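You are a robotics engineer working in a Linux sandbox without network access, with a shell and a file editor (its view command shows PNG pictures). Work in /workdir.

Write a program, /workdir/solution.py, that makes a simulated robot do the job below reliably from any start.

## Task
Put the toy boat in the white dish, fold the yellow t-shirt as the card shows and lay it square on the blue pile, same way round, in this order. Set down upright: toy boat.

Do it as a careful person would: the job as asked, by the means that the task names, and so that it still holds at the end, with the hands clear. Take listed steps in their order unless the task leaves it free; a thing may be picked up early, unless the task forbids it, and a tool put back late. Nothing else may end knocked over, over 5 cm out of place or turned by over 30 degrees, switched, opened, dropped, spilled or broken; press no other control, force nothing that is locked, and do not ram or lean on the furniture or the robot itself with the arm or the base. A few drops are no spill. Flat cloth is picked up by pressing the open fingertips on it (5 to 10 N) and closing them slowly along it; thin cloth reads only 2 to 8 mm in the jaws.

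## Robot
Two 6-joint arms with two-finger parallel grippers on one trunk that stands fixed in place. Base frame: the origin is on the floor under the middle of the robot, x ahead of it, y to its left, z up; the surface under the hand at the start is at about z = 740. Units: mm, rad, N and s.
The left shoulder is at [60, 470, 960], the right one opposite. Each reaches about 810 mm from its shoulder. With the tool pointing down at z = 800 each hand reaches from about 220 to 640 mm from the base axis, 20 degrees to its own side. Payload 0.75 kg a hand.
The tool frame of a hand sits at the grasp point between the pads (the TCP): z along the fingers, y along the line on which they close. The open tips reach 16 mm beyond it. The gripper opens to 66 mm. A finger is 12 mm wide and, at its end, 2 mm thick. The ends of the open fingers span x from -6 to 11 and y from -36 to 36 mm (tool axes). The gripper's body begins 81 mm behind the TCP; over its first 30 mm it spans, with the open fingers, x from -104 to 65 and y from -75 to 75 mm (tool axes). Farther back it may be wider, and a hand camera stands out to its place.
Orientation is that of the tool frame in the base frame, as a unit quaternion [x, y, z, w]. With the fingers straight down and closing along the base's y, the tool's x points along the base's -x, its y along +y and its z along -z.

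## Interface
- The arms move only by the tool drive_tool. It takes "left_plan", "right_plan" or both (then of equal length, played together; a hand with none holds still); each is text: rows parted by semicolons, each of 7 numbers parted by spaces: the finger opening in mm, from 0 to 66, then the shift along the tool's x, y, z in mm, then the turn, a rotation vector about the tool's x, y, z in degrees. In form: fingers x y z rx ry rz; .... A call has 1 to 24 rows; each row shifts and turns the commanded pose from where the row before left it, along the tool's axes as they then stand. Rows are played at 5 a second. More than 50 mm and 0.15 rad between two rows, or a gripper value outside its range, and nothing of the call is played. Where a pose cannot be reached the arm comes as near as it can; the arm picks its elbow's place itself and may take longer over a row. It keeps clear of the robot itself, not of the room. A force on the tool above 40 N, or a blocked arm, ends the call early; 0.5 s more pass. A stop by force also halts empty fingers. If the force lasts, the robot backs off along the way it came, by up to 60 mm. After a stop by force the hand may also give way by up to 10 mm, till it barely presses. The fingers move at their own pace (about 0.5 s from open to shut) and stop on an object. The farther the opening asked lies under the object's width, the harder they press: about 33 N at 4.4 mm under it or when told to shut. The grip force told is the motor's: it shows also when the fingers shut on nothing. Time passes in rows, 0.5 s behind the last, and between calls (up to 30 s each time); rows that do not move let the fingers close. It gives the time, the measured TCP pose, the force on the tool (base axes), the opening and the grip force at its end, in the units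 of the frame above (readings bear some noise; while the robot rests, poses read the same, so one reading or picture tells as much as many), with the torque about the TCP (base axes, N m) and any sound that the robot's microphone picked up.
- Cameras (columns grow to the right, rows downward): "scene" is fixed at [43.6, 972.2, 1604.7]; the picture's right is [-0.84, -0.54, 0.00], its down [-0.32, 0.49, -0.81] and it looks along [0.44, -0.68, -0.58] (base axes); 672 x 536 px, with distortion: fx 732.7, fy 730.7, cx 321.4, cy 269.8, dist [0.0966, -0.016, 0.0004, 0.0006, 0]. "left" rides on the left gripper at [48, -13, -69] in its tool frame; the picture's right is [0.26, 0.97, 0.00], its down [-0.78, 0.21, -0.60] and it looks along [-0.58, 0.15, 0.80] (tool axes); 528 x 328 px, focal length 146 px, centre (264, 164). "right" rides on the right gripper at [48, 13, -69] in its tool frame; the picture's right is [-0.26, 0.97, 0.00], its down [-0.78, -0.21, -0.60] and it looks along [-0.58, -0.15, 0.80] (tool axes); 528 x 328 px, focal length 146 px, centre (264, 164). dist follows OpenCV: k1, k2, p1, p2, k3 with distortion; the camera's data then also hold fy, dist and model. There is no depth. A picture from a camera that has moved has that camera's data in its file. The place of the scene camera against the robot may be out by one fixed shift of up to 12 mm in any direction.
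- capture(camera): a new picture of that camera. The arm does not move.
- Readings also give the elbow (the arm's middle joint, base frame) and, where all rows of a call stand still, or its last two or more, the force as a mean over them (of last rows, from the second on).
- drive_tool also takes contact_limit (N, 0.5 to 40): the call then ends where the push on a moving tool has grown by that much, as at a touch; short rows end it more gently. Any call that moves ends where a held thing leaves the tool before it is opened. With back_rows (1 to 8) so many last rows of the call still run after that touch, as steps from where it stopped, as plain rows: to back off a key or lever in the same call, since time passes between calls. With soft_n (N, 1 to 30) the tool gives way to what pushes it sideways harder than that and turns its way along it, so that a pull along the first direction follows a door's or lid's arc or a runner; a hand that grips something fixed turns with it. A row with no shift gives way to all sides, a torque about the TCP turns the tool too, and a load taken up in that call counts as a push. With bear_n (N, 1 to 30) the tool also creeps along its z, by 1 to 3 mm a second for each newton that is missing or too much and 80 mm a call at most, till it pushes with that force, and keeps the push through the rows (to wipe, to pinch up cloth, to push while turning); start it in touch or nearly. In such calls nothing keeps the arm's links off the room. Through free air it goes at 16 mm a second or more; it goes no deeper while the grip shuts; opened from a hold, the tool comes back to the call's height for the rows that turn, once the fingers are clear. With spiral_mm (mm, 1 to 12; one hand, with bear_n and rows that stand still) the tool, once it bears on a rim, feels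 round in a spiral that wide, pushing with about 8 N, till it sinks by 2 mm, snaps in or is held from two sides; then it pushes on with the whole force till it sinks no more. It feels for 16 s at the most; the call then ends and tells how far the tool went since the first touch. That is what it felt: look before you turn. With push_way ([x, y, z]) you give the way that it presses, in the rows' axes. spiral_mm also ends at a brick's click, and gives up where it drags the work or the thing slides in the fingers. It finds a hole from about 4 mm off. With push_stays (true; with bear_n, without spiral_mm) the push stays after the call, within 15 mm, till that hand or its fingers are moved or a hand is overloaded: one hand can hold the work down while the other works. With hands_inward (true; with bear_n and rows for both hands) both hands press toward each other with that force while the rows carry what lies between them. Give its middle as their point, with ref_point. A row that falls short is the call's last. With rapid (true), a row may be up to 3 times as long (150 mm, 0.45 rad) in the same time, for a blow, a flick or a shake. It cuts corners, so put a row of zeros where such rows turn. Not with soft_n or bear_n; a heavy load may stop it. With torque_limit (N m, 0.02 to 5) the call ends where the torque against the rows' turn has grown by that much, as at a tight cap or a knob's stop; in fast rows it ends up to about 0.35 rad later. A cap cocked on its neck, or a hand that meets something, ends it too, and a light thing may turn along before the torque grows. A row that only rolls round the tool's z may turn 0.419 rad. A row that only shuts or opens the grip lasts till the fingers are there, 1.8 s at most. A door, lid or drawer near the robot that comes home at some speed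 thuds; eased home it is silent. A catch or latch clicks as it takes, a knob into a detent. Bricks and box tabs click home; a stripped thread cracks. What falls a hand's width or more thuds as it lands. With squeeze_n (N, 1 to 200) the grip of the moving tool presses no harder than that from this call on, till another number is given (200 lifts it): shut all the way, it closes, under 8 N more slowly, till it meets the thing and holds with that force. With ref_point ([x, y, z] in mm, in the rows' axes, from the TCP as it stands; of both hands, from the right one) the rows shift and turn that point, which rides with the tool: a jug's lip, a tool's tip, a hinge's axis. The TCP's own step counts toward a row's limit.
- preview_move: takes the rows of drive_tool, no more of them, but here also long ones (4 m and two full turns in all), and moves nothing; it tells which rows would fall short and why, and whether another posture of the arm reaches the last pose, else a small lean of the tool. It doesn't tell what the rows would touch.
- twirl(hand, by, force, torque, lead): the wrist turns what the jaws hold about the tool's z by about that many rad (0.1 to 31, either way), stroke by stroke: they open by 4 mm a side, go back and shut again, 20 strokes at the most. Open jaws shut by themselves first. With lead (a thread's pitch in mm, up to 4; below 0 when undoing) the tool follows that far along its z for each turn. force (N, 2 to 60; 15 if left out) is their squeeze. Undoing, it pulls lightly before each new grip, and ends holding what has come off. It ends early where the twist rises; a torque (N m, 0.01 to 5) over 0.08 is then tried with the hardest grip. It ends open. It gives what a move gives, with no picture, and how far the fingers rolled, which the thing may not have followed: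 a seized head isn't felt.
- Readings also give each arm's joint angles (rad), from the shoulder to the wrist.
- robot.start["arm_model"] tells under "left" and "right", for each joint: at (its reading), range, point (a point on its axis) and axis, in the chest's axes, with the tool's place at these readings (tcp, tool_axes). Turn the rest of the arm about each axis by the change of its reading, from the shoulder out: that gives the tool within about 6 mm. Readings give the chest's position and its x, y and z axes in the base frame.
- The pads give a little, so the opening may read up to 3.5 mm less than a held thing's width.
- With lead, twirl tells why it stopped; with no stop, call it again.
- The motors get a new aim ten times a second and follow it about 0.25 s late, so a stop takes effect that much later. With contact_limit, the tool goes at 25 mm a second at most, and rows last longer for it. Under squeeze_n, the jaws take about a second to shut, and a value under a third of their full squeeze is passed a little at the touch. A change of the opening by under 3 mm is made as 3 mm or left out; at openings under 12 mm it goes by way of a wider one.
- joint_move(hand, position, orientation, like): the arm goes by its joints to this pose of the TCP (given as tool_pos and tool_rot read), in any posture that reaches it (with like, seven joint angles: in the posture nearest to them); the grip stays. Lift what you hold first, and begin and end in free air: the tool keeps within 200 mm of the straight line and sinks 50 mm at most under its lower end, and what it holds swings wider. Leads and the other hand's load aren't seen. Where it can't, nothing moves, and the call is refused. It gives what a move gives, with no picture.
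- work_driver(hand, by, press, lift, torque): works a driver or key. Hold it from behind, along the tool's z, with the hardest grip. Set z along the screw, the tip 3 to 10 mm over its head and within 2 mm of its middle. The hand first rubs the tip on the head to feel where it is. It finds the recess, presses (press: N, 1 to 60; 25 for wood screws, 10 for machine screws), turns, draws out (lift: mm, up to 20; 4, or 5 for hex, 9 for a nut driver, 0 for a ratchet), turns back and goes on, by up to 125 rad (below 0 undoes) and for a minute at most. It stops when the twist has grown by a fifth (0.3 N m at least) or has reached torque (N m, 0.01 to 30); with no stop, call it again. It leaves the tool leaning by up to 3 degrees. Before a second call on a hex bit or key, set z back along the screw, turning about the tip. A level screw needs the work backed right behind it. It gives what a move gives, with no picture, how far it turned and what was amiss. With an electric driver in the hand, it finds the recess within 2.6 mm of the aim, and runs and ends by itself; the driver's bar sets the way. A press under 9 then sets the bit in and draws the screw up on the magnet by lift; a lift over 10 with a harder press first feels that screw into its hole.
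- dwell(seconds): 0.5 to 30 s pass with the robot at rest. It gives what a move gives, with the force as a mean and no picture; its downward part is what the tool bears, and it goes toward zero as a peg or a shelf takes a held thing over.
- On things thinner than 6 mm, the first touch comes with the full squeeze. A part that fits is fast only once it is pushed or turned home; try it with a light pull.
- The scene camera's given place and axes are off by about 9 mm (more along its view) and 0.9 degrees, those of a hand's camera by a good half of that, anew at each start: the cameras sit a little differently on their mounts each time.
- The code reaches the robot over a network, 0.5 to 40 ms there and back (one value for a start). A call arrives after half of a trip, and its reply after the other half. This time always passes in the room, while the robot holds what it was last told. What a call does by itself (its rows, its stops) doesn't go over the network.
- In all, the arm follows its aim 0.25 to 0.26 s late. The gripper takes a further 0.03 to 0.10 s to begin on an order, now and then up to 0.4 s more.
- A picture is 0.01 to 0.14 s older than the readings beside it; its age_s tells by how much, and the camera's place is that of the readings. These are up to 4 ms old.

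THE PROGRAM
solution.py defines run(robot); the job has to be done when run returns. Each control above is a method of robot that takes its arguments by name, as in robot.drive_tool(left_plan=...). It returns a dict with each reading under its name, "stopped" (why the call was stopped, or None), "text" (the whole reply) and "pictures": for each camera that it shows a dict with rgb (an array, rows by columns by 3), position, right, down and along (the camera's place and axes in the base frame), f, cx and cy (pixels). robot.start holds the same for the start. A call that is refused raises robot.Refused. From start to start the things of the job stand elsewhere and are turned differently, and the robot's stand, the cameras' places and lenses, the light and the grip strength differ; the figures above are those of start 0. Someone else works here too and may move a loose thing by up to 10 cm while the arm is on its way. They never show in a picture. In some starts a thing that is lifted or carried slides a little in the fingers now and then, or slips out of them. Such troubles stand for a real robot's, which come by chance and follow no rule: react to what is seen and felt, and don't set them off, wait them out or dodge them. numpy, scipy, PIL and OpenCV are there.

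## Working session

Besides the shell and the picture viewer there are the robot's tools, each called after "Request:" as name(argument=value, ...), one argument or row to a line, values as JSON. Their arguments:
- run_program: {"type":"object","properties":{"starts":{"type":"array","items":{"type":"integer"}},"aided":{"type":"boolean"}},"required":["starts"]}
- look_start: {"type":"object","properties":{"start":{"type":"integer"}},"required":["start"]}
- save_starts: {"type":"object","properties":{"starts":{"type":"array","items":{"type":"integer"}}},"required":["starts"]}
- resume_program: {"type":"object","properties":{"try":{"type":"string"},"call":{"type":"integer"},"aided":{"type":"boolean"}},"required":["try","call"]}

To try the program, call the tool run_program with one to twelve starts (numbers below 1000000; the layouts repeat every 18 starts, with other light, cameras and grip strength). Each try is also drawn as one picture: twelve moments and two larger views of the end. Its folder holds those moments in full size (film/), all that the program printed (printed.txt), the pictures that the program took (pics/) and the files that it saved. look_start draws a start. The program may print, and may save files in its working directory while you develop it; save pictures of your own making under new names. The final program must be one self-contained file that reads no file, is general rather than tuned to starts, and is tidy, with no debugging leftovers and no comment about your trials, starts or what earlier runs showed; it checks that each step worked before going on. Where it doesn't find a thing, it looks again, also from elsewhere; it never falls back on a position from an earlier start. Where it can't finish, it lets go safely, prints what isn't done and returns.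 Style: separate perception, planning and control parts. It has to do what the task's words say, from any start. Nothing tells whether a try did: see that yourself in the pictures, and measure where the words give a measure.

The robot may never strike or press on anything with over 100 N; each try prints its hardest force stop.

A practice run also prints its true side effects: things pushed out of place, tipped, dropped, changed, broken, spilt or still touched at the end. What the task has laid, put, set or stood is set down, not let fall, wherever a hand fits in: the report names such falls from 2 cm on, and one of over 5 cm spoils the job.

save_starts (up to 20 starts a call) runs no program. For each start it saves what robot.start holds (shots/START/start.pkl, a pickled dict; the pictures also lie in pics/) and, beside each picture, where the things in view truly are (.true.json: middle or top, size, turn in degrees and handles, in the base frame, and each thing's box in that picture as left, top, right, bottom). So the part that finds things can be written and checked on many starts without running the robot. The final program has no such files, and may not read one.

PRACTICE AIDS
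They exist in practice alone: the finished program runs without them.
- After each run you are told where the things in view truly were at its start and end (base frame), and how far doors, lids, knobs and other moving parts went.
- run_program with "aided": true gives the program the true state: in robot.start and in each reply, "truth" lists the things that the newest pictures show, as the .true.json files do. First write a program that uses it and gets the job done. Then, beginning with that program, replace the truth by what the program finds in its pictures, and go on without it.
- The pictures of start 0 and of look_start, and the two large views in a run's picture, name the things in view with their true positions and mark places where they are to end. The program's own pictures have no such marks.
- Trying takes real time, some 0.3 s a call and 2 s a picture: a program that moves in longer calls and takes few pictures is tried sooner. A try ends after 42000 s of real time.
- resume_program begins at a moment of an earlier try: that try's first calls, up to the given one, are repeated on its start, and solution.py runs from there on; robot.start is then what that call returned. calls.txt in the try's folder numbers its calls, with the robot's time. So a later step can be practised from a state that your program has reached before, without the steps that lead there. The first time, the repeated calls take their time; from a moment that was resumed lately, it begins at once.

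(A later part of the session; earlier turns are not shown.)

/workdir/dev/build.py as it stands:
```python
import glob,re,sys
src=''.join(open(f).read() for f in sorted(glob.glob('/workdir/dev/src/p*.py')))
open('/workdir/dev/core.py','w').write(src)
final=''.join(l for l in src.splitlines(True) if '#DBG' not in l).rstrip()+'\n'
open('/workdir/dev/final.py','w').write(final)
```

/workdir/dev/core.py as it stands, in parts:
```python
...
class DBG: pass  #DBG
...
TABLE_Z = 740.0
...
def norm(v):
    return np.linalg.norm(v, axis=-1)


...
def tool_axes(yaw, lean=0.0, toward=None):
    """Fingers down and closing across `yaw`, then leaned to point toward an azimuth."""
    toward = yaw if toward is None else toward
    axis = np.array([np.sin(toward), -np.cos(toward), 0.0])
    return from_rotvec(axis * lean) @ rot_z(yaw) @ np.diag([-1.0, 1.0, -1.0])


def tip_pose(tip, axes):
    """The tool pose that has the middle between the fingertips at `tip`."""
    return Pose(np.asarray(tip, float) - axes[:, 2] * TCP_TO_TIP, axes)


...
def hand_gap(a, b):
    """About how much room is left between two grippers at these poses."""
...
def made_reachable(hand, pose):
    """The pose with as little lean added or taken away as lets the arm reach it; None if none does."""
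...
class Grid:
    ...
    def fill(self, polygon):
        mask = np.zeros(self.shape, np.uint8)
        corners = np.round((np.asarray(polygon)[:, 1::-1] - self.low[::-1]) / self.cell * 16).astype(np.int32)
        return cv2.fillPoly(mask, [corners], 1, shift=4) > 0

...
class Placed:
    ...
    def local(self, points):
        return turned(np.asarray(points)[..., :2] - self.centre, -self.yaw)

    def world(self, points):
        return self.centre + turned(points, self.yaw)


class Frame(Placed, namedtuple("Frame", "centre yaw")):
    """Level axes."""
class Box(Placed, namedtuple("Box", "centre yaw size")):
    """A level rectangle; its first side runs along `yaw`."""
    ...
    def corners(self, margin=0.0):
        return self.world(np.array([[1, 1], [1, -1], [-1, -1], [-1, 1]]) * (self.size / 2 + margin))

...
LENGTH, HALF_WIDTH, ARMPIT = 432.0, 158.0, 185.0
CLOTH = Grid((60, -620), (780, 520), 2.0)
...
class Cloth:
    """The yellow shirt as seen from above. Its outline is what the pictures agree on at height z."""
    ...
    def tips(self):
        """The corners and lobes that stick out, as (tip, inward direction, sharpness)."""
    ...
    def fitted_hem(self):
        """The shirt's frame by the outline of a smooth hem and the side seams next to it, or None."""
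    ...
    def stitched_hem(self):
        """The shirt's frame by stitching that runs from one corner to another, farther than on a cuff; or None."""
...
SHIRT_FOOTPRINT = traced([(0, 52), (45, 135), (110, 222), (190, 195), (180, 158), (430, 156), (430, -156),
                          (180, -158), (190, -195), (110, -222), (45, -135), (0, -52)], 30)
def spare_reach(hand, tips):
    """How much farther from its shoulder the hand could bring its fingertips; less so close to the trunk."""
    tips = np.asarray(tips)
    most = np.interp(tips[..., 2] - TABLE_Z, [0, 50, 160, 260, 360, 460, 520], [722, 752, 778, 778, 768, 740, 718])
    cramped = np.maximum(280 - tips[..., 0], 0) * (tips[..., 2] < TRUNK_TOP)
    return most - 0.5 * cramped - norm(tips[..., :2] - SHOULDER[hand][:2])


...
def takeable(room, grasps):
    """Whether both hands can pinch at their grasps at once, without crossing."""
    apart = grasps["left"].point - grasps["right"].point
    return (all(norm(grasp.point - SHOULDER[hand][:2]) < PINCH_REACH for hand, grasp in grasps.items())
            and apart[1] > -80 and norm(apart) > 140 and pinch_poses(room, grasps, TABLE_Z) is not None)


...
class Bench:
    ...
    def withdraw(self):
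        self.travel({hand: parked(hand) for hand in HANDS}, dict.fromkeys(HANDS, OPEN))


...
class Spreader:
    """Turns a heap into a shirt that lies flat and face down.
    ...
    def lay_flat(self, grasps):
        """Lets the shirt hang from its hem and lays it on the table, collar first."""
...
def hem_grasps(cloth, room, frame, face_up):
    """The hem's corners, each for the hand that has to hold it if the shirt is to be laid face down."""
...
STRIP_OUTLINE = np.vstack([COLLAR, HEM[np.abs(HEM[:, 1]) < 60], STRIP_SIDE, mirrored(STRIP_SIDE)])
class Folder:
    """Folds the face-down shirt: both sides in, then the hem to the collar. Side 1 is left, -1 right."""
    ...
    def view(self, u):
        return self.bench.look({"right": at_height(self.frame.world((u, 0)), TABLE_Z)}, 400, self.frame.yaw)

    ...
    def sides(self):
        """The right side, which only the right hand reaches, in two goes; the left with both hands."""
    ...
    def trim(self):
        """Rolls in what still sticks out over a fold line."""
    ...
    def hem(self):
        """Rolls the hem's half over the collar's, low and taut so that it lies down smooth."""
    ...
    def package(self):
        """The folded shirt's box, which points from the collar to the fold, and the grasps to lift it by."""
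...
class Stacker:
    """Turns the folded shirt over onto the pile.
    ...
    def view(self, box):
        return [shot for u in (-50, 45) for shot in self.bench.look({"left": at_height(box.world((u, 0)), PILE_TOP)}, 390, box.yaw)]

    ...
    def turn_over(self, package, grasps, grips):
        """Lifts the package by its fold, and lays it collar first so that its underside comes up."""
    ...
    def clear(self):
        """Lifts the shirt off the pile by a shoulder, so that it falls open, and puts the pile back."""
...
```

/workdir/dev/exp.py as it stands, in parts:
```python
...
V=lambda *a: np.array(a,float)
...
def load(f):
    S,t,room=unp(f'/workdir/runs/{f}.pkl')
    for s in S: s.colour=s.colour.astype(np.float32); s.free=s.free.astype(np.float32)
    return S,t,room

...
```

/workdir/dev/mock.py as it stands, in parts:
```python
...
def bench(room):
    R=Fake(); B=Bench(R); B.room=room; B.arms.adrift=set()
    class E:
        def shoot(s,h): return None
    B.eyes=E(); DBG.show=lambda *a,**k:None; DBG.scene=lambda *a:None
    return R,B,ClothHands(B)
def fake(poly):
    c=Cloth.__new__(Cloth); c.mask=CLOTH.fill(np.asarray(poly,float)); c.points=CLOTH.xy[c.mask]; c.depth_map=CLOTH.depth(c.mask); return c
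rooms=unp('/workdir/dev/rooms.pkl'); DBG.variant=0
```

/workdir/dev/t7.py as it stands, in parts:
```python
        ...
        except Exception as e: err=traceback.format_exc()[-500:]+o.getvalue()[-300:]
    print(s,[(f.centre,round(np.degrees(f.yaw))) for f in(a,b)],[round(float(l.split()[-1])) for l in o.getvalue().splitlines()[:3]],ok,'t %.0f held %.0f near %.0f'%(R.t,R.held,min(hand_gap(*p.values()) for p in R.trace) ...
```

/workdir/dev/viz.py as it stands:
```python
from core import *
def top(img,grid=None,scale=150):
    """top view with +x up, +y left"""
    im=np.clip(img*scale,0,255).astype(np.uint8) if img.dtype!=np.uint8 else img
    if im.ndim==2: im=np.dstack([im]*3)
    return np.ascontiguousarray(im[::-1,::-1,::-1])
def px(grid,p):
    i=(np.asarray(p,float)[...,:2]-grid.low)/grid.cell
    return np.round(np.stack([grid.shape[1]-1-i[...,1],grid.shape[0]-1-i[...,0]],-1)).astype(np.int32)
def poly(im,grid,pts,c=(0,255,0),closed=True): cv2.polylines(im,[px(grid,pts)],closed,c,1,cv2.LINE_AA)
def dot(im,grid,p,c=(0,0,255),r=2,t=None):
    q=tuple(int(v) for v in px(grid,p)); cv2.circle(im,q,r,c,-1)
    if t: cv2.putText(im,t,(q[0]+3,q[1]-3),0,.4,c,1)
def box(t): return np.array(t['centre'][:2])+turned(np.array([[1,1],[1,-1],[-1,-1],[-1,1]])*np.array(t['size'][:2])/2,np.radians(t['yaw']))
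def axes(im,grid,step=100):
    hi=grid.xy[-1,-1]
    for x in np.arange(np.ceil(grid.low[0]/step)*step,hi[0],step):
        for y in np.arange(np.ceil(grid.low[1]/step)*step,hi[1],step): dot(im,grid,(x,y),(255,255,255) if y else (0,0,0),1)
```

```bash
cd /workdir/dev; cat >> mock.py <<'E'
DBG.hands=lambda *a:None; DBG.lift_first=0
E
cat > t14.py <<'E'
from mock import *
rng=np.random.default_rng(int(sys.argv[1]) if len(sys.argv)>1 else 0)
for s,(room,heap) in rooms.items():
    R,B,C=bench(room); o=io.StringIO(); err=''; t0=time.time(); DBG.variant=s%3; DBG.lift_first=s%2; DBG.R=R; R.truth={}
    with contextlib.redirect_stdout(o):
        try:
            S=Spreader(B,C); f=S.flat
            hf=Frame(np.array([650.,-130])+rng.normal(0,15,2),np.pi+rng.normal(0,0.2))
            S.lay_flat(hem_grasps(fake(hf.world(SHIRT_FOOTPRINT)),room,hf,True)) if takeable(room,hem_grasps(fake(hf.world(SHIRT_FOOTPRINT)),room,hf,True)) else print('nolay again')
            f=Frame(f.centre+rng.normal(0,8,2)+(8,-12),f.yaw+rng.normal(0.03,0.03))
            F=Folder(B,C,f)
            def look(outline):
                F.view(90); F.view(340)
                F.cloth=fake(F.frame.world(SHIRT_FOOTPRINT if outline is not STRIP_OUTLINE else [(0,93),(432,80),(432,-80),(0,-93),(100,-115),(150,-93)][:4]))
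            F.look=look; F.sides(); F.trim(); F.hem(); f=F.frame
            box=Box(f.world((105,0)),f.yaw,V(200,182)); c=fake(box.corners()); c.shots=[]; C0=core.Cloth; core.Cloth=lambda *a: c
            pk=F.package(); core.Cloth=C0
            K=Stacker(B,C); K.find_pile=lambda: K.view(B.room.pile); K.turn_over(*pk); K.view(B.room.pile)
            d=B.room.pile.local(K.home.centre)[1] if K.home else 0
            p=B.room.pile; core.yellow_mask=lambda *a,it=iter([CLOTH.fill(p.corners())]): next(it,np.zeros(CLOTH.shape,bool))
            K.clear(); B.withdraw()
            err=' off %.0f'%d+''.join(l for l in o.getvalue().splitlines() if 'again' in l)
        except Exception as e: err=' '.join(l.split(', in ')[-1] for l in traceback.format_exc().splitlines() if ', in ' in l)+repr(e)+o.getvalue()[-200:]
    print(s,f.centre,round(np.degrees(f.yaw)),'t %.0f held %.0f near %.0f'%(R.t,R.held,min(hand_gap(*p.values()) for p in R.trace)),round(time.time()-t0,1),err)
E
python3 build.py; time python3 t14.py 0
```

```text
0 [ 236.3 -262. ] 32 t 215 held 73 near 19 2.3  off 62
1 [ 232.2 -264.5] 32 t 199 held 77 near 14 2.4  off 0Traceback (most recent call last):
  File "/workdir/dev/t14.py", line 24, in <module>
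    print(s,f.centre,round(np.degrees(f.yaw)),'t %.0f held %.0f near %.0f'%(R.t,R.held,min(hand_gap(*p.values()) for p in R.trace)),round(time.time()-t0,1),err)
                                                                                       ~~~^^^^^^^^^^^^^^^^^^^^^^^^^^^^^^^^^^^^^^^^
ValueError: min() iterable argument is empty

real	0m5.714s
user	0m5.460s
sys	0m0.080s
```

```bash
cd /workdir/dev; cat > t19.py <<'E'
from exp import *
import glob
for f in sorted(glob.glob('/workdir/runs/02[78]_start*/s_*tips.pkl')+glob.glob('/workdir/runs/02[78]_start*/s_*hem.pkl')):
    S,t,room=load(f[len('/workdir/runs/'):-4]); c=Cloth(S,room,TABLE_Z+5)
    a,b=c.fitted_hem(),c.stitched_hem(); fr=a or b; e=''
    if fr and t:
        oc=np.array(t['own_corners'])[:2,:2]; w=fr.world([(LENGTH,HALF_WIDTH),(LENGTH,-HALF_WIDTH)]); e=np.round(norm(w[:,None]-oc).min(axis=1))
    print(f[14:],'F' if a else '-','S' if b else '-',e)
E
time python3 t19.py
```

```text
028_start0/s_01tips.pkl - - 
028_start0/s_03tips.pkl - S [8. 3.]
028_start0/s_05hem.pkl F S [ 3. 11.]
028_start1/s_01tips.pkl - - 
028_start1/s_03hem.pkl F S [13.  7.]
028_start1/s_05tips.pkl - - 
028_start1/s_07tips.pkl - - 
028_start1/s_09tips.pkl - - 
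028_start1/s_11hem.pkl F S [1. 9.]
028_start1/s_12tips.pkl - - 
028_start10/s_01tips.pkl - - 
028_start10/s_03tips.pkl - - 
028_start10/s_04tips.pkl - - 
028_start10/s_06hem.pkl F S [ 1. 10.]
028_start11/s_01tips.pkl - - 
028_start11/s_03hem.pkl F S [ 9. 20.]
028_start2/s_01tips.pkl - - 
028_start2/s_03hem.pkl F S [16.  8.]
028_start3/s_01tips.pkl - - 
028_start3/s_03tips.pkl - S [11.  9.]
028_start3/s_04tips.pkl - - 
028_start3/s_06tips.pkl - S [76. 47.]
028_start3/s_07tips.pkl - S [77. 54.]
028_start3/s_08tips.pkl - - 
028_start3/s_10hem.pkl F S [21. 21.]
028_start4/s_01tips.pkl - - 
028_start4/s_02tips.pkl - - 
028_start4/s_04tips.pkl - S [48. 60.]
028_start4/s_06tips.pkl - S [23. 17.]
028_start4/s_08hem.pkl F S [5. 2.]
028_start4/s_10hem.pkl F S [4. 4.]
028_start5/s_01tips.pkl - - 
028_start5/s_03hem.pkl F S [5. 6.]
028_start6/s_01tips.pkl - - 
028_start6/s_03hem.pkl F S [15. 17.]
028_start7/s_01tips.pkl - - 
028_start7/s_02tips.pkl - - 
028_start7/s_04tips.pkl - - 
028_start7/s_06tips.pkl - - 
028_start7/s_08tips.pkl - - 
028_start7/s_10tips.pkl - - 
028_start7/s_12tips.pkl - S [63. 91.]
028_start8/s_01tips.pkl - - 
028_start8/s_03hem.pkl F S [16. 14.]
028_start9/s_01tips.pkl - - 
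028_start9/s_03hem.pkl F S [11. 10.]
real	0m22.656s
user	0m20.674s
sys	0m1.807s
```

```bash
cd /workdir/dev; sed -i 's/min(hand_gap(\*p.values()) for p in R.trace))/min([hand_gap(*p.values()) for p in R.trace]+[999]))/; s/np.array(\[650.,-130\])/np.array([720.,-150])/' t14.py; time python3 t14.py 0
```

```text
0 [ 236.3 -262. ] 32 t 214 held 73 near 19 2.4  off 62
1 [ 232.2 -264.5] 32 t 199 held 76 near 14 2.6  off 0
2 [ 236.4 -287.7] 34 t 197 held 75 near 14 2.4  off 0
3 [ 218.9 -321.3] 27 t 106 held 36 near 13 1.8 <module> hem carry move _interpolate _feasibleOutOfReach("a move would leave the arms' reach")ay([0. , 0. , 3.4]), -55, 24) ('right', 3.0, 0, array([ 615.5, -119.8,  740. ]), array([ 0. , -0. ,  3.4]), 80, 41) 
UNREACHABLE {'left': (array([ 218.2, -217.1,  784. ]), array([ 0.2, -0.3, -0.9]))}

4 [ 200.6 -337.7] 36 t 104 held 34 near 21 1.8 <module> hem carry move _interpolate _feasibleOutOfReach("a move would leave the arms' reach")array([-0. , -0. ,  3.4]), -54, 24) ('right', 3.0, 0, array([ 580.1, -154.4,  740. ]), array([0. , 0. , 3.4]), 96, 34) 
UNREACHABLE {'left': (array([ 215., -220.,  784.]), array([ 0.2, -0.3, -0.9]))}

5 [ 238.  -262.8] 32 t 216 held 75 near 15 2.5  off 42
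6 [ 249.9 -302.1] 37 t 196 held 73 near 15 2.5  off 0
7 [ 235.5 -250.3] 33 t 217 held 75 near 15 2.9  off 90
8 [ 234.4 -252.6] 31 t 218 held 73 near 19 2.7  off 142
9 [ 236.8 -269.5] 33 t 215 held 74 near 16 2.6  off 42
10 [ 234.  -259.4] 31 t 214 held 72 near 14 2.6  off 50
11 [ 220.4 -297.6] 37 t 104 held 35 near 14 1.8 <module> hem carry move _interpolate _feasibleOutOfReach("a move would leave the arms' reach")array([-0. ,  0. ,  3.4]), -68, 24) ('right', 3.0, 0, array([ 604., -103.,  740.]), array([0. , 0. , 3.4]), 82, 38) 
UNREACHABLE {'left': (array([ 215. , -211.5,  784. ]), array([ 0.2, -0.4, -0.9]))}

12 [ 220.3 -261.8] 30 t 197 held 73 near 17 2.5  off 0
13 [ 232.9 -265. ] 32 t 198 held 75 near 15 2.6  off 0
14 [ 239.4 -294. ] 36 t 195 held 72 near 17 2.4  off 0
15 [ 236.4 -257.4] 31 t 217 held 76 near 15 2.6  off 54
16 [ 229.  -276.3] 34 t 213 held 74 near 16 2.6  off 26
17 [ 236.3 -262.6] 33 t 216 held 74 near 16 2.6  off 70
real	0m44.421s
user	0m44.302s
sys	0m0.112s
```

```bash
cd /workdir/dev; cat src/p00_head.py src/p10_kin.py src/p20_control.py
```

```text
"""Put the toy boat in the dish, then fold the yellow t-shirt and lay it on the blue pile.

Parts: geometry and kinematics, control, perception, planning, and the job's steps.
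Lengths are in mm, angles in rad, positions in the robot's base frame.
"""
import itertools
from collections import namedtuple

import cv2
import numpy as np
from scipy import ndimage
from scipy.optimize import least_squares
from scipy.spatial import cKDTree
from scipy.spatial.transform import Rotation

class DBG: pass  #DBG
HANDS = ("left", "right")
TABLE_Z = 740.0
PILE_TOP = TABLE_Z + 42
UP = np.array([0.0, 0.0, 1.0])


class Trouble(Exception):
    """A step of the job could not be done."""


class Mishap(Trouble):
    """Something did not go as a step expected; things have to be looked at afresh."""


class OutOfReach(Mishap):
    """A planned move leads where an arm cannot go."""


# ======================================================================================
# Geometry and kinematics
# ======================================================================================

SHOULDER = {"left": np.array([60.0, 470.0, 960.0]), "right": np.array([60.0, -470.0, 960.0])}
MIRROR = {"left": -1.0, "right": 1.0}
UPPER_ARM = np.array([60.0, 0.0, 300.0])
UPPER_ARM_LOWEST = 1.385
FOREARM = 300.0
WRIST_TO_TCP, WRIST_SPAN = 199.7, 590.0
TCP_TO_TIP, TIP_TO_BODY = 16.0, 97.0
TRUNK_FACE, TRUNK_TOP = 170.0, 865.0
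JOINT_LOW = np.array([-3.05, -1.81, 0.2, -3.05, -1.83, -3.05])
JOINT_HIGH = np.array([3.05, 1.22, 3.10, 3.05, 2.19, 3.05])

Pose = namedtuple("Pose", "p R")


def other(hand):
    return "left" if hand == "right" else "right"


def norm(v):
    return np.linalg.norm(v, axis=-1)


def unit(v):
    v = np.asarray(v, float)
    return v / np.maximum(norm(v), 1e-9)[..., None]


def wrap(angle):
    return (angle + np.pi) % (2 * np.pi) - np.pi


def heading(v):
    return np.arctan2(v[1], v[0])


def direction(angle):
    return np.array([np.cos(angle), np.sin(angle)])


def left_of(v):
    return np.array([-v[1], v[0]])


def at_height(xy, z):
    xy = np.asarray(xy, float)[..., :2]
    return np.concatenate([xy, np.full(xy.shape[:-1] + (1,), z)], axis=-1)


def rot_y(angle):
    c, s = np.cos(angle), np.sin(angle)
    return np.array([[c, 0, s], [0, 1, 0], [-s, 0, c]])


def rot_z(angle):
    c, s = np.cos(angle), np.sin(angle)
    return np.array([[c, -s, 0], [s, c, 0], [0, 0, 1]])


def turned(points, angle):
    return np.asarray(points, float) @ rot_z(angle)[:2, :2].T


def from_rotvec(vector):
    return Rotation.from_rotvec(vector).as_matrix()


def to_rotvec(matrix):
    return Rotation.from_matrix(matrix).as_rotvec()


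def moved(pose, shift):
    return Pose(pose.p + shift, pose.R)


def blend(a, b, t):
    return Pose(a.p + (b.p - a.p) * t, a.R @ from_rotvec(to_rotvec(a.R.T @ b.R) * t))


def tool_axes(yaw, lean=0.0, toward=None):
    """Fingers down and closing across `yaw`, then leaned to point toward an azimuth."""
    toward = yaw if toward is None else toward
    axis = np.array([np.sin(toward), -np.cos(toward), 0.0])
    return from_rotvec(axis * lean) @ rot_z(yaw) @ np.diag([-1.0, 1.0, -1.0])


def tip_pose(tip, axes):
    """The tool pose that has the middle between the fingertips at `tip`."""
    return Pose(np.asarray(tip, float) - axes[:, 2] * TCP_TO_TIP, axes)


def tip_of(pose):
    return pose.p + pose.R[:, 2] * TCP_TO_TIP


def forward(hand, q):
    sign = MIRROR[hand]
    upper = rot_z(sign * q[0]) @ rot_y(q[1])
    fore = upper @ rot_y(q[2])
    axes = fore @ rot_z(sign * q[3]) @ rot_y(q[4]) @ rot_z(sign * q[5])
    wrist = SHOULDER[hand] + upper @ UPPER_ARM + fore[:, 2] * FOREARM
    return Pose(wrist + axes[:, 2] * WRIST_TO_TCP, axes)


def inverse(hand, pose):
    """Joint angles with the elbow up and the wrist bent down; None when out of reach."""
    sign, upper = MIRROR[hand], norm(UPPER_ARM)
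    crank = np.arctan2(UPPER_ARM[0], UPPER_ARM[2])
    wrist = pose.p - pose.R[:, 2] * WRIST_TO_TCP - SHOULDER[hand]
    span = norm(wrist)
    if not 60 < span < upper + FOREARM:
        return None
    swing = heading(wrist)
    rise = np.arccos((upper ** 2 + span ** 2 - FOREARM ** 2) / (2 * upper * span))
    shoulder = np.arctan2(norm(wrist[:2]), wrist[2]) - rise - crank
    elbow = np.arccos((span ** 2 - upper ** 2 - FOREARM ** 2) / (2 * upper * FOREARM)) + crank
    rest = (rot_z(swing) @ rot_y(shoulder + elbow)).T @ pose.R
    return np.array([sign * swing, shoulder, elbow, sign * np.arctan2(rest[1, 2], rest[0, 2]),
                     np.arccos(np.clip(rest[2, 2], -1, 1)), sign * np.arctan2(rest[2, 1], -rest[2, 0])])


def within_span(hand, pose):
    """Whether shoulder and elbow bring the wrist to this pose with a margin."""
    wrist = pose.p - pose.R[:, 2] * WRIST_TO_TCP - SHOULDER[hand]
    lowest_elbow = np.array([np.sin(UPPER_ARM_LOWEST), np.cos(UPPER_ARM_LOWEST)]) * norm(UPPER_ARM)
    in_plane = np.array([norm(wrist[:2]), wrist[2]])
    return 60 < norm(wrist) < WRIST_SPAN and (in_plane[1] > lowest_elbow[1] or norm(in_plane - lowest_elbow) < FOREARM)


def clear_of_trunk(pose):
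    """Whether the gripper stays off the robot's trunk, a low slab behind the table's edge."""
    tip = tip_of(pose)
    body = tip - pose.R[:, 2] * TIP_TO_BODY
    return tip[2] > TRUNK_TOP or (tip[0] > 205 and body[0] > 268 - 0.3 * (tip[2] - TABLE_Z))


def reachable(hand, pose):
    """Whether the arm takes this pose inside its limits and away from singular postures."""
    if not (within_span(hand, pose) and clear_of_trunk(pose)):
        return False
    q = inverse(hand, pose)
    return bool(np.all(q > JOINT_LOW + 0.1) and np.all(q < JOINT_HIGH - 0.02)
                and 0.2 < q[4] < 2.07 and abs(q[3]) < 1.9 and abs(q[5]) < 2.9)


# The gripper's body, its camera, its fingers and the wrist, as corners of boxes in the tool's axes.
GRIPPER_BOXES = np.array([[[-104, -75, -135], [65, 75, -81]], [[28, -34, -95], [62, 34, -60]],
                          [[-15, -50, -81], [15, 50, -20]], [[-8, -30, -20], [11, 30, 16]],
                          [[-50, -50, -250], [50, 50, -135]]], float)
GRIPPER_POINTS = np.array([point for box in GRIPPER_BOXES for point in itertools.product(*np.linspace(*box, 4).T)])


def body_points(pose):
    """Points all over the gripper behind its fingers."""
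    return pose.p + GRIPPER_POINTS[GRIPPER_POINTS[:, 2] < -50] @ pose.R.T


def hand_gap(a, b):
    """About how much room is left between two grippers at these poses."""
    def gap(one, two):
        points = (one.p + GRIPPER_POINTS @ one.R.T - two.p) @ two.R
        beyond = np.maximum(GRIPPER_BOXES[:, 0] - points[:, None], points[:, None] - GRIPPER_BOXES[:, 1])
        return (norm(np.maximum(beyond, 0)) + np.minimum(beyond.max(axis=-1), 0)).min()

    return 200.0 if norm(a.p - b.p) > 520 else min(gap(a, b), gap(b, a))


def azimuth(hand, point):
    return heading(np.asarray(point)[:2] - SHOULDER[hand][:2])


def leaned(pose, angle, toward):
    """The pose turned about its fingertips, so that it points more toward an azimuth."""
    return tip_pose(tip_of(pose), from_rotvec(np.array([np.sin(toward), -np.cos(toward), 0.0]) * angle) @ pose.R)


def yaw_of(axes):
    """The tool's yaw, once its lean is taken out."""
    upright = from_rotvec(unit(np.cross(axes[:, 2], -UP)) * np.arccos(np.clip(-axes[2, 2], -1, 1))) @ axes
    return heading(-upright[:, 0])


def made_reachable(hand, pose):
    """The pose with as little lean added or taken away as lets the arm reach it; None if none does."""
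    if reachable(hand, pose):
        return pose
    tip = tip_of(pose)
    for share in (0.0, 0.5, 1.0):
        start = tip_pose(tip, blend(pose, Pose(tip, tool_axes(yaw_of(pose.R))), share).R)
        straight_wrist = within_span(hand, start) and inverse(hand, start)[4] < 1.2
        for sign, angle in itertools.product((-1, 1) if straight_wrist else (1, -1), np.arange(0.0, 1.7, 0.02)):
            trial = leaned(start, sign * angle, azimuth(hand, tip))
            for _ in range(20):
                trial = trial if clear_of_trunk(trial) else leaned(trial, 0.04, np.pi)
            if reachable(hand, trial):
                return trial
    return None


def kept_apart(poses, movable, gap):
    """Both hands' poses, the movable ones turned about their fingertips until the gap is kept; or None."""
    poses = dict(poses)
    turns = [from_rotvec(0.05 * unit(axis)) for axis in itertools.product((-1, 0, 1), (-1, 0, 1), (0,)) if any(axis)]
    for _ in range(25):
        if hand_gap(*poses.values()) >= gap:
            return poses
        for hand in movable:
            trials = [tip_pose(tip_of(poses[hand]), turn @ poses[hand].R) for turn in turns + [rot_z(0.1), rot_z(-0.1)]]
            trials = [trial for trial in trials if reachable(hand, trial) and body_points(trial)[:, 2].min() > TABLE_Z + 8]
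            poses[hand] = max(trials, key=lambda trial: hand_gap(trial, poses[other(hand)]), default=poses[hand])
    return None


# ======================================================================================
# Control
# ======================================================================================

OPEN, SHUT = 66.0, 0.0
ROWS_PER_CALL = 24
ROW_SHIFT, ROW_TURN = 46.0, 0.135
HAND_GAP = 14.0

Leg = namedtuple("Leg", "poses grips step rows", defaults=({}, {}, 44.0, 1))


class Arms:
    """Moves both hands to true poses.

    The robot takes steps relative to its last command, so that command is tracked here.
    `offset` holds the calibrated errors of the joint readings, `push` what is added to
    the commanded joints to overcome their friction. After a stop a hand is `adrift`: its
    command is known only roughly until it is anchored again.
    """

    def __init__(self, robot):
        self.robot = robot
        self.offset = {hand: np.zeros(6) for hand in HANDS}
        self.push = {hand: np.zeros(6) for hand in HANDS}
        self.grip = {hand: OPEN for hand in HANDS}
        self.read, self.opening, self.force = {}, {}, {}
        self.adrift = set(HANDS)
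        self._note(robot.start)
        self.command = dict(self.read)
        self.goal = dict(self.read)

    def _note(self, reply):
        self.time = reply["time_s"]
        for hand in HANDS:
            axes = Rotation.from_quat(reply[hand + "_tool_rot"]).as_matrix()
            self.read[hand] = Pose(np.array(reply[hand + "_tool_pos"], float), axes)
            self.opening[hand] = reply[hand + "_opening"]
            self.force[hand] = np.array(reply[hand + "_wrist_force"], float)

    def _shifted(self, hand, pose, change):
        q = inverse(hand, pose)
        return pose if q is None else forward(hand, q + change)

    def pose(self, hand):
        """Where the tool truly is."""
        return self._shifted(hand, self.read[hand], self.offset[hand])

    def tip(self, hand):
        return tip_of(self.pose(hand))

    def set_offsets(self, offset):
        self.offset = offset
        self.goal = {hand: self._shifted(hand, self.command[hand], offset[hand] - self.push[hand])
                     for hand in HANDS}

    def _row(self, hand, pose, grip):
        last = self.command[hand]
        aim = self._shifted(hand, pose, self.push[hand] - self.offset[hand])
        shift = np.round(last.R.T @ (aim.p - last.p), 2)
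        turn = np.round(np.degrees(to_rotvec(last.R.T @ aim.R)), 3)
        self.command[hand] = Pose(last.p + last.R @ shift, last.R @ from_rotvec(np.radians(turn)))
        return "%.1f %.2f %.2f %.2f %.3f %.3f %.3f" % (grip, *shift, *turn)

    @staticmethod
    def _count_rows(starts, ends, step, turn):
        return int(np.ceil(max([max(norm(ends[h].p - starts[h].p) / step,
                                    norm(to_rotvec(starts[h].R.T @ ends[h].R)) / turn) for h in ends] + [1])))

    def _feasible(self, poses, others):
        """The poses, leaned as far as the arms' reach and the other hand demand."""
        fixed = {hand: made_reachable(hand, pose) for hand, pose in poses.items()}
        if any(pose is None for pose in fixed.values()):
            print('UNREACHABLE', {h: (tip_of(p), p.R[:, 2]) for h, p in poses.items() if fixed[h] is None})  #DBG
            raise OutOfReach("a move would leave the arms' reach")
        fixed = kept_apart({**others, **fixed}, poses, min(hand_gap(*others.values()), HAND_GAP))
        if fixed is None:
            print('HANDS MEET', {h: tip_of(p) for h, p in poses.items()})  #DBG
            raise OutOfReach("a move would make the hands meet")
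        return {hand: fixed[hand] for hand in poses}

    def _interpolate(self, legs, rapid):
        """One (poses, grips) pair for each row; every pose is one that the arm can reach."""
        rows, poses, grips = [], dict(self.goal), dict(self.grip)
        most_shift, most_turn = np.array([ROW_SHIFT, ROW_TURN]) * (3 if rapid else 1)
        for leg in legs:
            starts, ends, grips = dict(poses), self._feasible(leg.poses, poses), {**grips, **leg.grips}
            count = max(leg.rows, self._count_rows(starts, ends, leg.step, 0.9 * most_turn))
            for t in np.arange(1, count + 1) / count:
                stop = self._feasible({hand: blend(starts[hand], ends[hand], t) for hand in ends}, poses)
                pieces = self._count_rows(poses, stop, most_shift, most_turn)
                rows += [({**poses, **{hand: blend(poses[hand], stop[hand], part) for hand in stop}}, grips)
                         for part in np.arange(1, pieces + 1) / pieces]
                poses = rows[-1][0]
        return rows

    def move(self, *legs, **options):
        """Plays the legs one after the other; False if the robot stopped or fell short on the way."""
        hands = [h for h in HANDS if any(h in leg.poses or h in leg.grips for leg in legs)]
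        if any(leg.step > ROW_SHIFT for leg in legs):
            options["rapid"] = True
        rows = self._interpolate(legs, "rapid" in options)
        for first in range(0, len(rows), ROWS_PER_CALL):
            part = rows[first:first + ROWS_PER_CALL]
            plans = {hand + "_plan": ";".join(self._row(hand, poses[hand], grips[hand]) for poses, grips in part)
                     for hand in hands}
            reply = self.robot.drive_tool(**plans, **options)
            self._note(reply)
            self.goal, self.grip = part[-1]
            if reply["stopped"] or "out of reach" in reply["text"]:
                print('TEXT', reply["text"][reply["text"].find('chest axes') + 60:][:400].replace('\n', ' / '))  #DBG
                for hand in hands:
                    self._restart_from_reading(hand)
                return False
        return True

    def _restart_from_reading(self, hand):
        self.adrift.add(hand)
        self.command[hand] = self.read[hand]
        self.goal[hand] = self.pose(hand)
        self.push[hand] = np.zeros(6)

    def book_creep(self, hand):
        """Takes the level way that a pressing move has crept into the tracked command."""
        crept = at_height(self.tip(hand) - tip_of(self.goal[hand]), 0)
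        self.goal[hand], self.command[hand] = moved(self.goal[hand], crept), moved(self.command[hand], crept)
        self.adrift.add(hand)

    def go(self, poses, step=44.0):
        """A straight move that ends at rest."""
        return self.move(Leg(poses, step=step), Leg())

    def anchor(self, hand, pose):
        """A move in free air to an absolute pose, which makes the tracked command exact."""
        aim = self._shifted(hand, pose, -self.offset[hand])
        self._note(self.robot.joint_move(hand=hand, position=aim.p.tolist(),
                                         orientation=Rotation.from_matrix(aim.R).as_quat().tolist()))
        self.command[hand], self.goal[hand], self.push[hand] = aim, pose, np.zeros(6)
        self.adrift.discard(hand)

    def settle(self, hands, tolerance=2.0, tries=3):
        """Works off what friction leaves between the goal and the true fingertips."""
        for _ in range(tries):
            off = [h for h in hands if norm(self.tip(h) - tip_of(self.goal[h])) > tolerance]
            if not off:
                return
            for hand in off:
                error = inverse(hand, self.goal[hand]) - inverse(hand, self.pose(hand))
                self.push[hand] = np.clip(self.push[hand] + error, -0.035, 0.035)
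            self.move(Leg({hand: self.goal[hand] for hand in off}))

    def capture(self, hand):
        return Shot(hand, self.robot.capture(camera=hand)["pictures"][hand], self.read[hand], self.opening[hand])
```

```bash
cd /workdir/dev; cat src/p50_plan.py src/p60_job.py
```

```text
# ======================================================================================
# Planning: poses of the hands
# ======================================================================================

CAMERA_MOUNT = np.array([48.0, 0.0, -69.0])
DISH_FLOOR, DISH_RIM, BOAT_TOP, HEAP_HEIGHT = 5.0, 22.0, 41.0, 85.0


def least_lean(hand, pose_at, most=1.65):
    """The first of the poses pose_at(lean) that the arm reaches, or None."""
    for lean in np.arange(0.0, most, 0.02):
        pose = pose_at(lean)
        if within_span(hand, pose):
            return pose if reachable(hand, pose) else None
    return None


def headroom(pose, room):
    """How far the gripper's body stays above the table, the pile, the dish with the boat, and the leaning card."""
    points = body_points(pose)
    card_face = TABLE_Z + 3 * (room.card.local(points)[:, 0] + room.card.size[0] / 2)
    in_dish = room.dish.distance(points)
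    floor = np.select([room.card.distance(points) < 0, room.pile.distance(points) < 8, in_dish < -15, in_dish < 8],
                      [card_face, PILE_TOP, TABLE_Z + BOAT_TOP, TABLE_Z + DISH_RIM], TABLE_Z)
    return (points[:, 2] - floor).min()


def pinch_choices(room, hand, grasp, z):
    """(cost, pose) with both fingertips level; cheap ones are upright and close along the wanted direction."""
    tip, toward, closing = at_height(grasp.point, z), azimuth(hand, grasp.point), grasp.inward
    yaws, leans = np.meshgrid(closing + np.radians(np.arange(0, 360, 15)), np.arange(-0.6, 0.95, 0.06))
    askew = np.abs(wrap(yaws - toward))
    cost = 0.6 * wrap(2 * (yaws + np.pi / 2 - closing)) ** 2 / 4 + leans ** 2 + 0.01 * askew
    if grasp.facing is not None:
        cost[np.abs(wrap(yaws - grasp.facing)) > 1.2] = np.inf
    setback = np.moveaxis(direction(yaws) * np.sin(leans), 0, -1) * (WRIST_TO_TCP + TCP_TO_TIP)
    cost[(norm(tip[:2] - SHOULDER[hand][:2] - setback) > WRIST_SPAN) | (askew > 2.1)] = np.inf
    choices = []
    for k in np.flatnonzero(np.isfinite(cost)):
        pose = tip_pose(tip, tool_axes(yaws.flat[k], leans.flat[k]))
        clear = headroom(pose, room) if reachable(hand, pose) else 0.0
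        if clear > 2:
            choices.append((cost.flat[k] + 0.05 * max(16 - clear, 0), pose))
    return sorted(choices, key=lambda choice: choice[0])


def pinch_poses(room, grasps, z, holding={}):
    """Poses for one or two hands that pinch, clear of each other and of a hand that is holding; or None."""
    choices = {hand: pinch_choices(room, hand, grasp, z) for hand, grasp in grasps.items()}
    if len(grasps) + len(holding) > 1:
        choices = {hand: own[:40] + own[40::4] for hand, own in choices.items()}
    choices.update({hand: [(0.0, pose)] for hand, pose in holding.items()})
    for choice in sorted(itertools.product(*choices.values()), key=lambda pair: sum(c[0] for c in pair)):
        poses = [pose for _, pose in choice]
        if len(poses) == 1 or hand_gap(*poses) > 16:
            return dict(zip(grasps, poses))
    return None


def off_the_things(room, grasp):
    """The grasp moved into the cloth as far as it takes for the fingers to miss the pile and the dish."""
    for inset in np.arange(0.0, 61.0, 5.0):
        point = inside(grasp, inset).point
        if room.pile.distance(point) > 36 and room.dish.distance(point) > 24 and point[0] > 212:
            return inside(grasp, inset)
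    return None


def inside(grasp, inset):
    return grasp._replace(point=grasp.point + direction(grasp.inward) * inset)


def view_pose(hand, target, distance, yaw=None):
    """Has the hand's camera look at a point, from as steeply above as it can."""
    toward = azimuth(hand, target)

    def pose_at(lean):
        axes = tool_axes(toward if yaw is None else yaw, lean, toward)
        sight = axes @ unit([-0.07, 0.0, 1.0])
        return Pose(np.asarray(target, float) - sight * distance - axes @ CAMERA_MOUNT, axes)

    pose = least_lean(hand, pose_at, 1.2) or made_reachable(hand, pose_at(0.3))
    if pose is None:
        raise OutOfReach("a place can't be looked at")
    return pose


# ======================================================================================
# Planning: the boat
# ======================================================================================

DECK_Z = TABLE_Z + 15

Berth = namedtuple("Berth", "centre z yaw cost")
Carry = namedtuple("Carry", "hand take stand")


def boat_grip(hand, tip, yaw, pitch):
    """A pose that closes across a hull lying along `yaw`, rolled only as far as the reach demands."""
    side = yaw + np.copysign(np.pi / 2, wrap(azimuth(hand, tip) - yaw))
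    roll_axis = np.array([np.sin(side), -np.cos(side), 0.0])
    return least_lean(hand, lambda roll: tip_pose(tip + UP * 20 * np.sin(roll),
                                                  from_rotvec(roll_axis * roll) @ tool_axes(yaw, pitch)), 0.6)


def plan_boat_carry(hand, boat, berths):
    """Poses to take the boat and to stand it in one of the berths, with the jaws as level as can be."""
    hold = np.array([-0.1 * boat.size[0], 0.0])
    best, best_cost = None, np.inf
    for flip, pitch in itertools.product((0, np.pi), np.arange(0.0, 0.8, 0.1)):
        take = boat_grip(hand, at_height(boat.world(hold), TABLE_Z + 5), boat.yaw + flip, pitch)
        if take is None or abs(wrap(boat.yaw + flip - azimuth(hand, boat.centre))) > 2.0:
            continue
        for berth, nod in itertools.product(berths, (0.0, -0.15, 0.15, -0.3, 0.3)):
            cost = take.R[2, 1] ** 2 + 0.1 * pitch ** 2 + nod ** 2 + berth.cost
            if cost < best_cost:
                tip = at_height(berth.centre + turned(hold, berth.yaw - flip), berth.z + 5 + 20 * abs(nod))
                stand = boat_grip(hand, tip, berth.yaw, pitch + nod)
                if stand is not None and cost + stand.R[2, 1] ** 2 < best_cost:
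                    best, best_cost = Carry(hand, take, stand), cost + stand.R[2, 1] ** 2
    return best


def plan_boat(room, shirt, boat):
    """Straight into the dish if one hand can do that well, else first to where the other takes over."""
    nearest = min(HANDS, key=lambda hand: norm(room.dish.centre - SHOULDER[hand][:2]))
    direct = plan_boat_carry(nearest, boat, dish_berths(nearest, room.dish))
    if direct is not None and abs(direct.take.R[2, 1]) < 0.33:
        return direct
    return plan_boat_carry(other(nearest), boat, handover_berths(other(nearest), room, shirt, boat)) or direct


def dish_berths(hand, dish):
    return [Berth(dish.centre, TABLE_Z + DISH_FLOOR, azimuth(hand, dish.centre) + off, 0.02 * abs(off))
            for off in (0, -0.3, 0.3, -0.6, 0.6)]


def handover_berths(hand, room, shirt, boat):
    """Free spots on the table where the other hand can take the boat over and go on to the dish."""
    taker, spots = other(hand), ROOM.xy[::5, ::5].reshape(-1, 2)
    heap = ROOM.depth(shirt)
    free = np.minimum.reduce([room.dish.distance(spots), room.pile.distance(spots), -ROOM.sample(heap, spots),
                              room.card.distance(spots) - 40, ROOM.sample(ROOM.depth(ROOM.fill(room.table)), spots)])
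    reach = np.maximum(*(norm(spots - SHOULDER[h][:2]) for h in HANDS))
    over_heap = (ROOM.sample(heap, np.linspace(spots, room.dish.centre, 8)) > 0).mean(axis=0)
    way = norm(spots - boat.centre) + norm(spots - room.dish.centre)
    cost = (np.maximum(reach - 600, 0) + 6 * np.maximum(45 - free, 0) + 0.5 * way + 400 * over_heap) / 1000
    berths = []
    for index in np.argsort(cost)[:12]:
        spot = spots[index]
        lean = max(norm(spot - SHOULDER[taker][:2]) - 560, 0) / 220
        for yaw in np.radians(np.arange(-45, 46, 15)):
            roll = lean * np.sin(yaw - azimuth(taker, spot))
            berths.append(Berth(spot, TABLE_Z, yaw, cost[index] + roll ** 2))
    return berths


def obstacle_heights(room, shirt):
    """How high a carried boat has to be over each cell of the ROOM grid."""
    heights = np.zeros(ROOM.shape)
    for near, height in ((room.dish.distance(ROOM.xy) < 55, DISH_RIM),
                         (room.pile.distance(ROOM.xy) < 55, PILE_TOP - TABLE_Z + 8),
                         (ROOM.depth(shirt) > -35, HEAP_HEIGHT)):
        heights[near] = np.maximum(heights[near], height)
    return heights


def low_route(start, end, heights):
    """Points from start to end, as (x, y, lift), that go round high things rather than over them."""
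    best, best_cost = None, np.inf
    share = np.linspace(0, 1, int(norm(end - start) / 30) + 3)
    for bulge in np.arange(-120, 121, 15):
        points = start + np.outer(share, end - start) + np.outer(np.sin(np.pi * share), left_of(unit(end - start))) * bulge
        lift = ndimage.maximum_filter1d(ROOM.sample(heights, points), 3) + 16
        cost = lift.sum() + abs(bulge)
        if cost < best_cost:
            best, best_cost = np.column_stack([points, lift]), cost
    return best


# ======================================================================================
# The job: looking round
# ======================================================================================

# x, distance to the hand's own side, z, then yaw, lean and its azimuth in degrees inward
SURVEY_VIEWS = [(330, 170, 1090, 0, 8, 0), (400, 170, 1090, 10, 35, 10), (340, 160, 960, -30, 35, -5),
                (460, 190, 970, 45, 25, 50), (400, 320, 1100, 55, 35, 60), (310, 290, 990, 85, 25, 40),
                (400, 350, 950, 15, 35, 45), (340, 410, 1110, 0, 15, 0), (450, 250, 1060, -25, 25, 10),
                (250, 170, 1070, 10, 0, 0)]
SURVEY_SHIFTS = [(0, 0, 0), (35, 50, 30), (20, -50, 60)]
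TRAVEL_STEP = 75.0


def survey_pose(hand, view):
    x, side, z, *angles = view
    yaw, lean, toward = np.radians(angles)
    return Pose(np.array([x, -MIRROR[hand] * side, z], float),
                tool_axes(MIRROR[hand] * yaw, lean, MIRROR[hand] * toward))


def parked(hand):
    return survey_pose(hand, (330, 370, 1000, 15, 0, 0))


class Bench:
    """The robot at its table: arms, cameras and what stands where."""

    def __init__(self, robot):
        self.arms = Arms(robot)
        self.eyes = self.room = None
        self.busy = set()

    def survey(self):
        """Calibrates arms and cameras on a round of pictures, and finds the things in them."""
        arms = self.arms
        for hand in HANDS:
            arms.anchor(hand, survey_pose(hand, SURVEY_VIEWS[0]))
        for shift in SURVEY_SHIFTS:
            shots = []
            for view in SURVEY_VIEWS:
                arms.go({hand: moved(survey_pose(hand, view), np.array(shift)) for hand in HANDS})
                shots += [arms.capture(hand) for hand in HANDS]
            matches = Matches(shots)
            errors, agreeing = calibrate(matches)
            if agreeing >= 200:
                arms.set_offsets({hand: errors[hand][:6] for hand in HANDS})
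                self.eyes = Eyes(arms, shots, errors)
                self.dump = (shots, errors, matches.points())  #DBG
                self.room = find_room(shots, matches.points())
                if self.room is not None:
                    return shots
        raise Trouble("the table, the card, the pile or the dish can't be made out")

    def travel(self, poses, grips={}):
        """Takes empty hands to new poses, high enough over the things; the other hand makes room."""
        arms, poses = self.arms, dict(poses)
        for hand in list(poses):
            if other(hand) not in set(poses) | self.busy and norm(arms.goal[other(hand)].p - poses[hand].p) < 420:
                poses[other(hand)] = parked(other(hand))
        for hand in arms.adrift & set(poses):
            arms.move(Leg({hand: moved(arms.goal[hand], UP * max(TABLE_Z + 150 - arms.goal[hand].p[2], 0))}))
            arms.anchor(hand, arms.goal[hand])
        try:
            self._hop(poses, grips)
        except OutOfReach:
            self._hop({hand: parked(hand) for hand in poses}, {})
            self._hop(poses, grips)

    def _hop(self, poses, grips):
        arms, legs = self.arms, []
        for share in (0.15, 0.85):
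            via = {}
            for hand, pose in poses.items():
                between = blend(arms.goal[hand], pose, share)
                floor = TABLE_Z + min(125, 30 + 0.6 * norm((pose.p - arms.goal[hand].p)[:2]))
                via[hand] = moved(between, UP * max(floor - between.p[2], 0))
            legs.append(Leg(via, grips if share > 0.5 else {}, TRAVEL_STEP))
        arms.move(*legs, Leg(poses, step=40), Leg())

    def look(self, targets, distance, yaw=None):
        """One picture for each hand and its target."""
        self.travel({hand: view_pose(hand, target, distance, yaw) for hand, target in targets.items()},
                    dict.fromkeys(targets, OPEN))
        return [self.eyes.shoot(hand) for hand in targets]

    def withdraw(self):
        self.travel({hand: parked(hand) for hand in HANDS}, dict.fromkeys(HANDS, OPEN))


def nearest_hand(point):
    return min(HANDS, key=lambda hand: norm(point[:2] - SHOULDER[hand][:2]))


# ======================================================================================
# The job: the boat
# ======================================================================================

SEARCH_SPOTS = [(450, -250), (450, 0), (450, 250), (560, -350), (600, -100), (600, 200), (300, -150), (400, -500)]


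class BoatJob:
    """Stands the boat in the dish; where one hand can't reach both, the other takes over on the way."""

    def __init__(self, bench, shots):
        self.bench, self.arms = bench, bench.arms
        self.shirt = find_yellow(shots, bench.room, TABLE_Z + 25)
        boat = find_boat(shots, BENCH, DECK_Z)
        self.near = boat.centre if boat else np.array(SEARCH_SPOTS[0])

    def locate(self, name, find, near, distance):
        """Measures a thing from close above; if it isn't near, looks all over the table for it."""
        spots, target, close = iter([near, *np.array(SEARCH_SPOTS)]), near, True
        for _ in range(14):
            shots = self.bench.look({nearest_hand(target): at_height(target, DECK_Z)}, distance if close else 380)
            thing = find(shots, Grid.around(target, 150, 1.25) if close else BENCH)
            if thing and close and norm(thing.centre - target) < 40:
                return thing
            target, close = thing.centre if thing else next(spots, None), thing is not None
            if target is None:
                break
        raise Trouble(f"the {name} can't be found")

    def locate_dish(self):
        room = self.bench.room
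        dish = self.locate("dish", lambda shots, grid: find_dish(shots, grid, [room.card, room.pile]), room.dish.centre, 290)
        print('dish', dish, DBG.R.truth.get('white dish', {}).get('centre'))  #DBG
        self.bench.room = room._replace(dish=dish)

    def locate_boat(self):
        boat = self.locate("boat", lambda shots, grid: find_boat(shots, grid, DECK_Z), self.near, 220)
        print('boat', boat, DBG.R.truth.get('toy boat', {}).get('centre'))  #DBG
        self.near = boat.centre
        return boat

    def take(self, hand, pose):
        arms = self.arms
        self.bench.travel({hand: moved(pose, UP * 40)}, {hand: 52.0})
        arms.move(Leg({hand: moved(pose, UP * 6)}, step=20))
        arms.settle([hand])
        arms.move(Leg({hand: pose}), Leg(grips={hand: SHUT}), squeeze_n=20)
        print('grip', arms.opening[hand], arms.tip(hand) - tip_of(pose))  #DBG
        if arms.opening[hand] < 12:
            raise Mishap("the fingers missed the boat")

    def bring(self, hand, start, end):
        """Carries the boat low over the table, to just above where it is to stand."""
        route = low_route(tip_of(start)[:2], tip_of(end)[:2], obstacle_heights(self.bench.room, self.shirt))
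        joints = np.linspace(inverse(hand, start), inverse(hand, end), len(route))
        held = self.arms.move(*(Leg({hand: tip_pose([x, y, TABLE_Z + 8 + lift], forward(hand, q).R)}, step=35)
                                for q, (x, y, lift) in zip(joints, route)), Leg())
        self.near = self.arms.tip(hand)[:2]
        if not held or self.arms.opening[hand] < 12:
            raise Mishap("the boat slipped or the move was cut short")

    def set_down(self, hand, pose):
        arms = self.arms
        arms.move(Leg({hand: moved(pose, UP * 12)}, step=20))
        arms.settle([hand])
        arms.move(Leg({hand: moved(pose, -UP * 2)}, step=7), Leg())
        print('down', arms.opening[hand], arms.tip(hand) - tip_of(pose), arms.force[hand])  #DBG

    def let_go(self, hand):
        """Opens the fingers, once whatever they still hold is down."""
        arms = self.arms
        if 12 < arms.opening[hand] < 45 and arms.tip(hand)[2] > TABLE_Z + 30:
            arms.move(Leg({hand: moved(arms.goal[hand], UP * (TABLE_Z + 10 - arms.tip(hand)[2]))}, step=8), contact_limit=6)
        arms.move(Leg(grips={hand: 46.0}), Leg(), Leg({hand: moved(arms.goal[hand], UP * 70)}, step=25), squeeze_n=200)

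    def carry(self, hand, take, stand):
        dish = self.bench.room.dish
        self.take(hand, take)
        self.bring(hand, take, stand)
        if dish.distance(tip_of(stand)) < 0 and not rim_shows(self.bench.eyes.shoot(hand), dish):
            print("The dish has been moved.")
            self.bring(hand, stand, take)
            stand = take
        self.set_down(hand, stand)

    def run(self):
        for _ in range(10):
            self.locate_dish()
            boat, room = self.locate_boat(), self.bench.room
            if room.dish.distance(boat.corners()).max() < -3:
                return
            plan = plan_boat(room, self.shirt, boat)
            if plan is None:
                raise Trouble("the boat or the dish is out of reach")
            try:
                self.carry(*plan)
            except Mishap as mishap:
                print("Trying again:", mishap)
            self.let_go(plan.hand)
        raise Trouble("the boat is not in the dish")
```

```bash
cd /workdir/dev; cat > /tmp/r.py <<'E'
from exp import *
for h in (10,44,76,112):
  for yaw,lean in ((-55,0.0),(-55,0.4),(-20,0.4),(-90,0.4)):
    row=[]
    for x in (215,225,240,260,280,300):
        best=0
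        for d in range(640,790,4):
            y=470-np.sqrt(d*d-(x-60)**2); tip=np.array([x,y,740.+h])
            if made_reachable('left',tip_pose(tip,tool_axes(np.radians(yaw),lean))) is None: break
            best=d
        row.append((best,int(best+spare_reach('left',np.array([x,470-np.sqrt(best*best-(x-60)**2),740.+h])))))
    print(h,yaw,lean,row)
E
PYTHONPATH=. python3 /tmp/r.py
```

```text
Traceback (most recent call last):
  File "/tmp/r.py", line 1, in <module>
    from exp import *
  File "/workdir/dev/exp.py", line 2, in <module>
    from harness import *
  File "/workdir/dev/harness.py", line 3, in <module>
    import numpy as np, cv2
ModuleNotFoundError: No module named 'cv2'
```

```bash
cd /workdir/dev; cp /tmp/r.py t20.py; python3 t20.py
```

```text
10 -55 0.0 [(640, 695), (672, 700), (700, 708), (728, 718), (736, 728), (736, 728)]
10 -55 0.4 [(640, 695), (672, 700), (700, 708), (728, 718), (736, 728), (736, 728)]
10 -20 0.4 [(640, 695), (672, 700), (700, 708), (728, 718), (736, 728), (736, 728)]
10 -90 0.4 [(648, 695), (676, 700), (704, 708), (728, 718), (736, 728), (736, 728)]
44 -55 0.0 [(692, 715), (712, 720), (736, 728), (752, 738), (756, 748), (756, 748)]
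44 -55 0.4 [(692, 715), (712, 720), (736, 728), (752, 738), (756, 748), (756, 748)]
44 -20 0.4 [(692, 715), (712, 720), (736, 728), (752, 738), (756, 748), (756, 748)]
44 -90 0.4 [(696, 715), (716, 720), (736, 728), (752, 738), (756, 748), (756, 748)]
76 -55 0.0 [(728, 725), (744, 730), (760, 738), (768, 748), (772, 758), (772, 758)]
76 -55 0.4 [(728, 725), (744, 730), (760, 738), (772, 748), (772, 758), (772, 758)]
76 -20 0.4 [(728, 725), (744, 730), (760, 738), (772, 748), (772, 758), (772, 758)]
76 -90 0.4 [(732, 725), (748, 730), (760, 738), (772, 748), (772, 758), (772, 758)]
112 -55 0.0 [(756, 734), (772, 739), (784, 746), (780, 756), (780, 766), (780, 766)]
112 -55 0.4 [(756, 734), (772, 739), (784, 746), (780, 756), (784, 766), (784, 766)]
112 -20 0.4 [(756, 734), (772, 739), (784, 746), (780, 756), (784, 766), (784, 766)]
112 -90 0.4 [(764, 734), (772, 739), (784, 746), (784, 756), (784, 766), (784, 766)]
```

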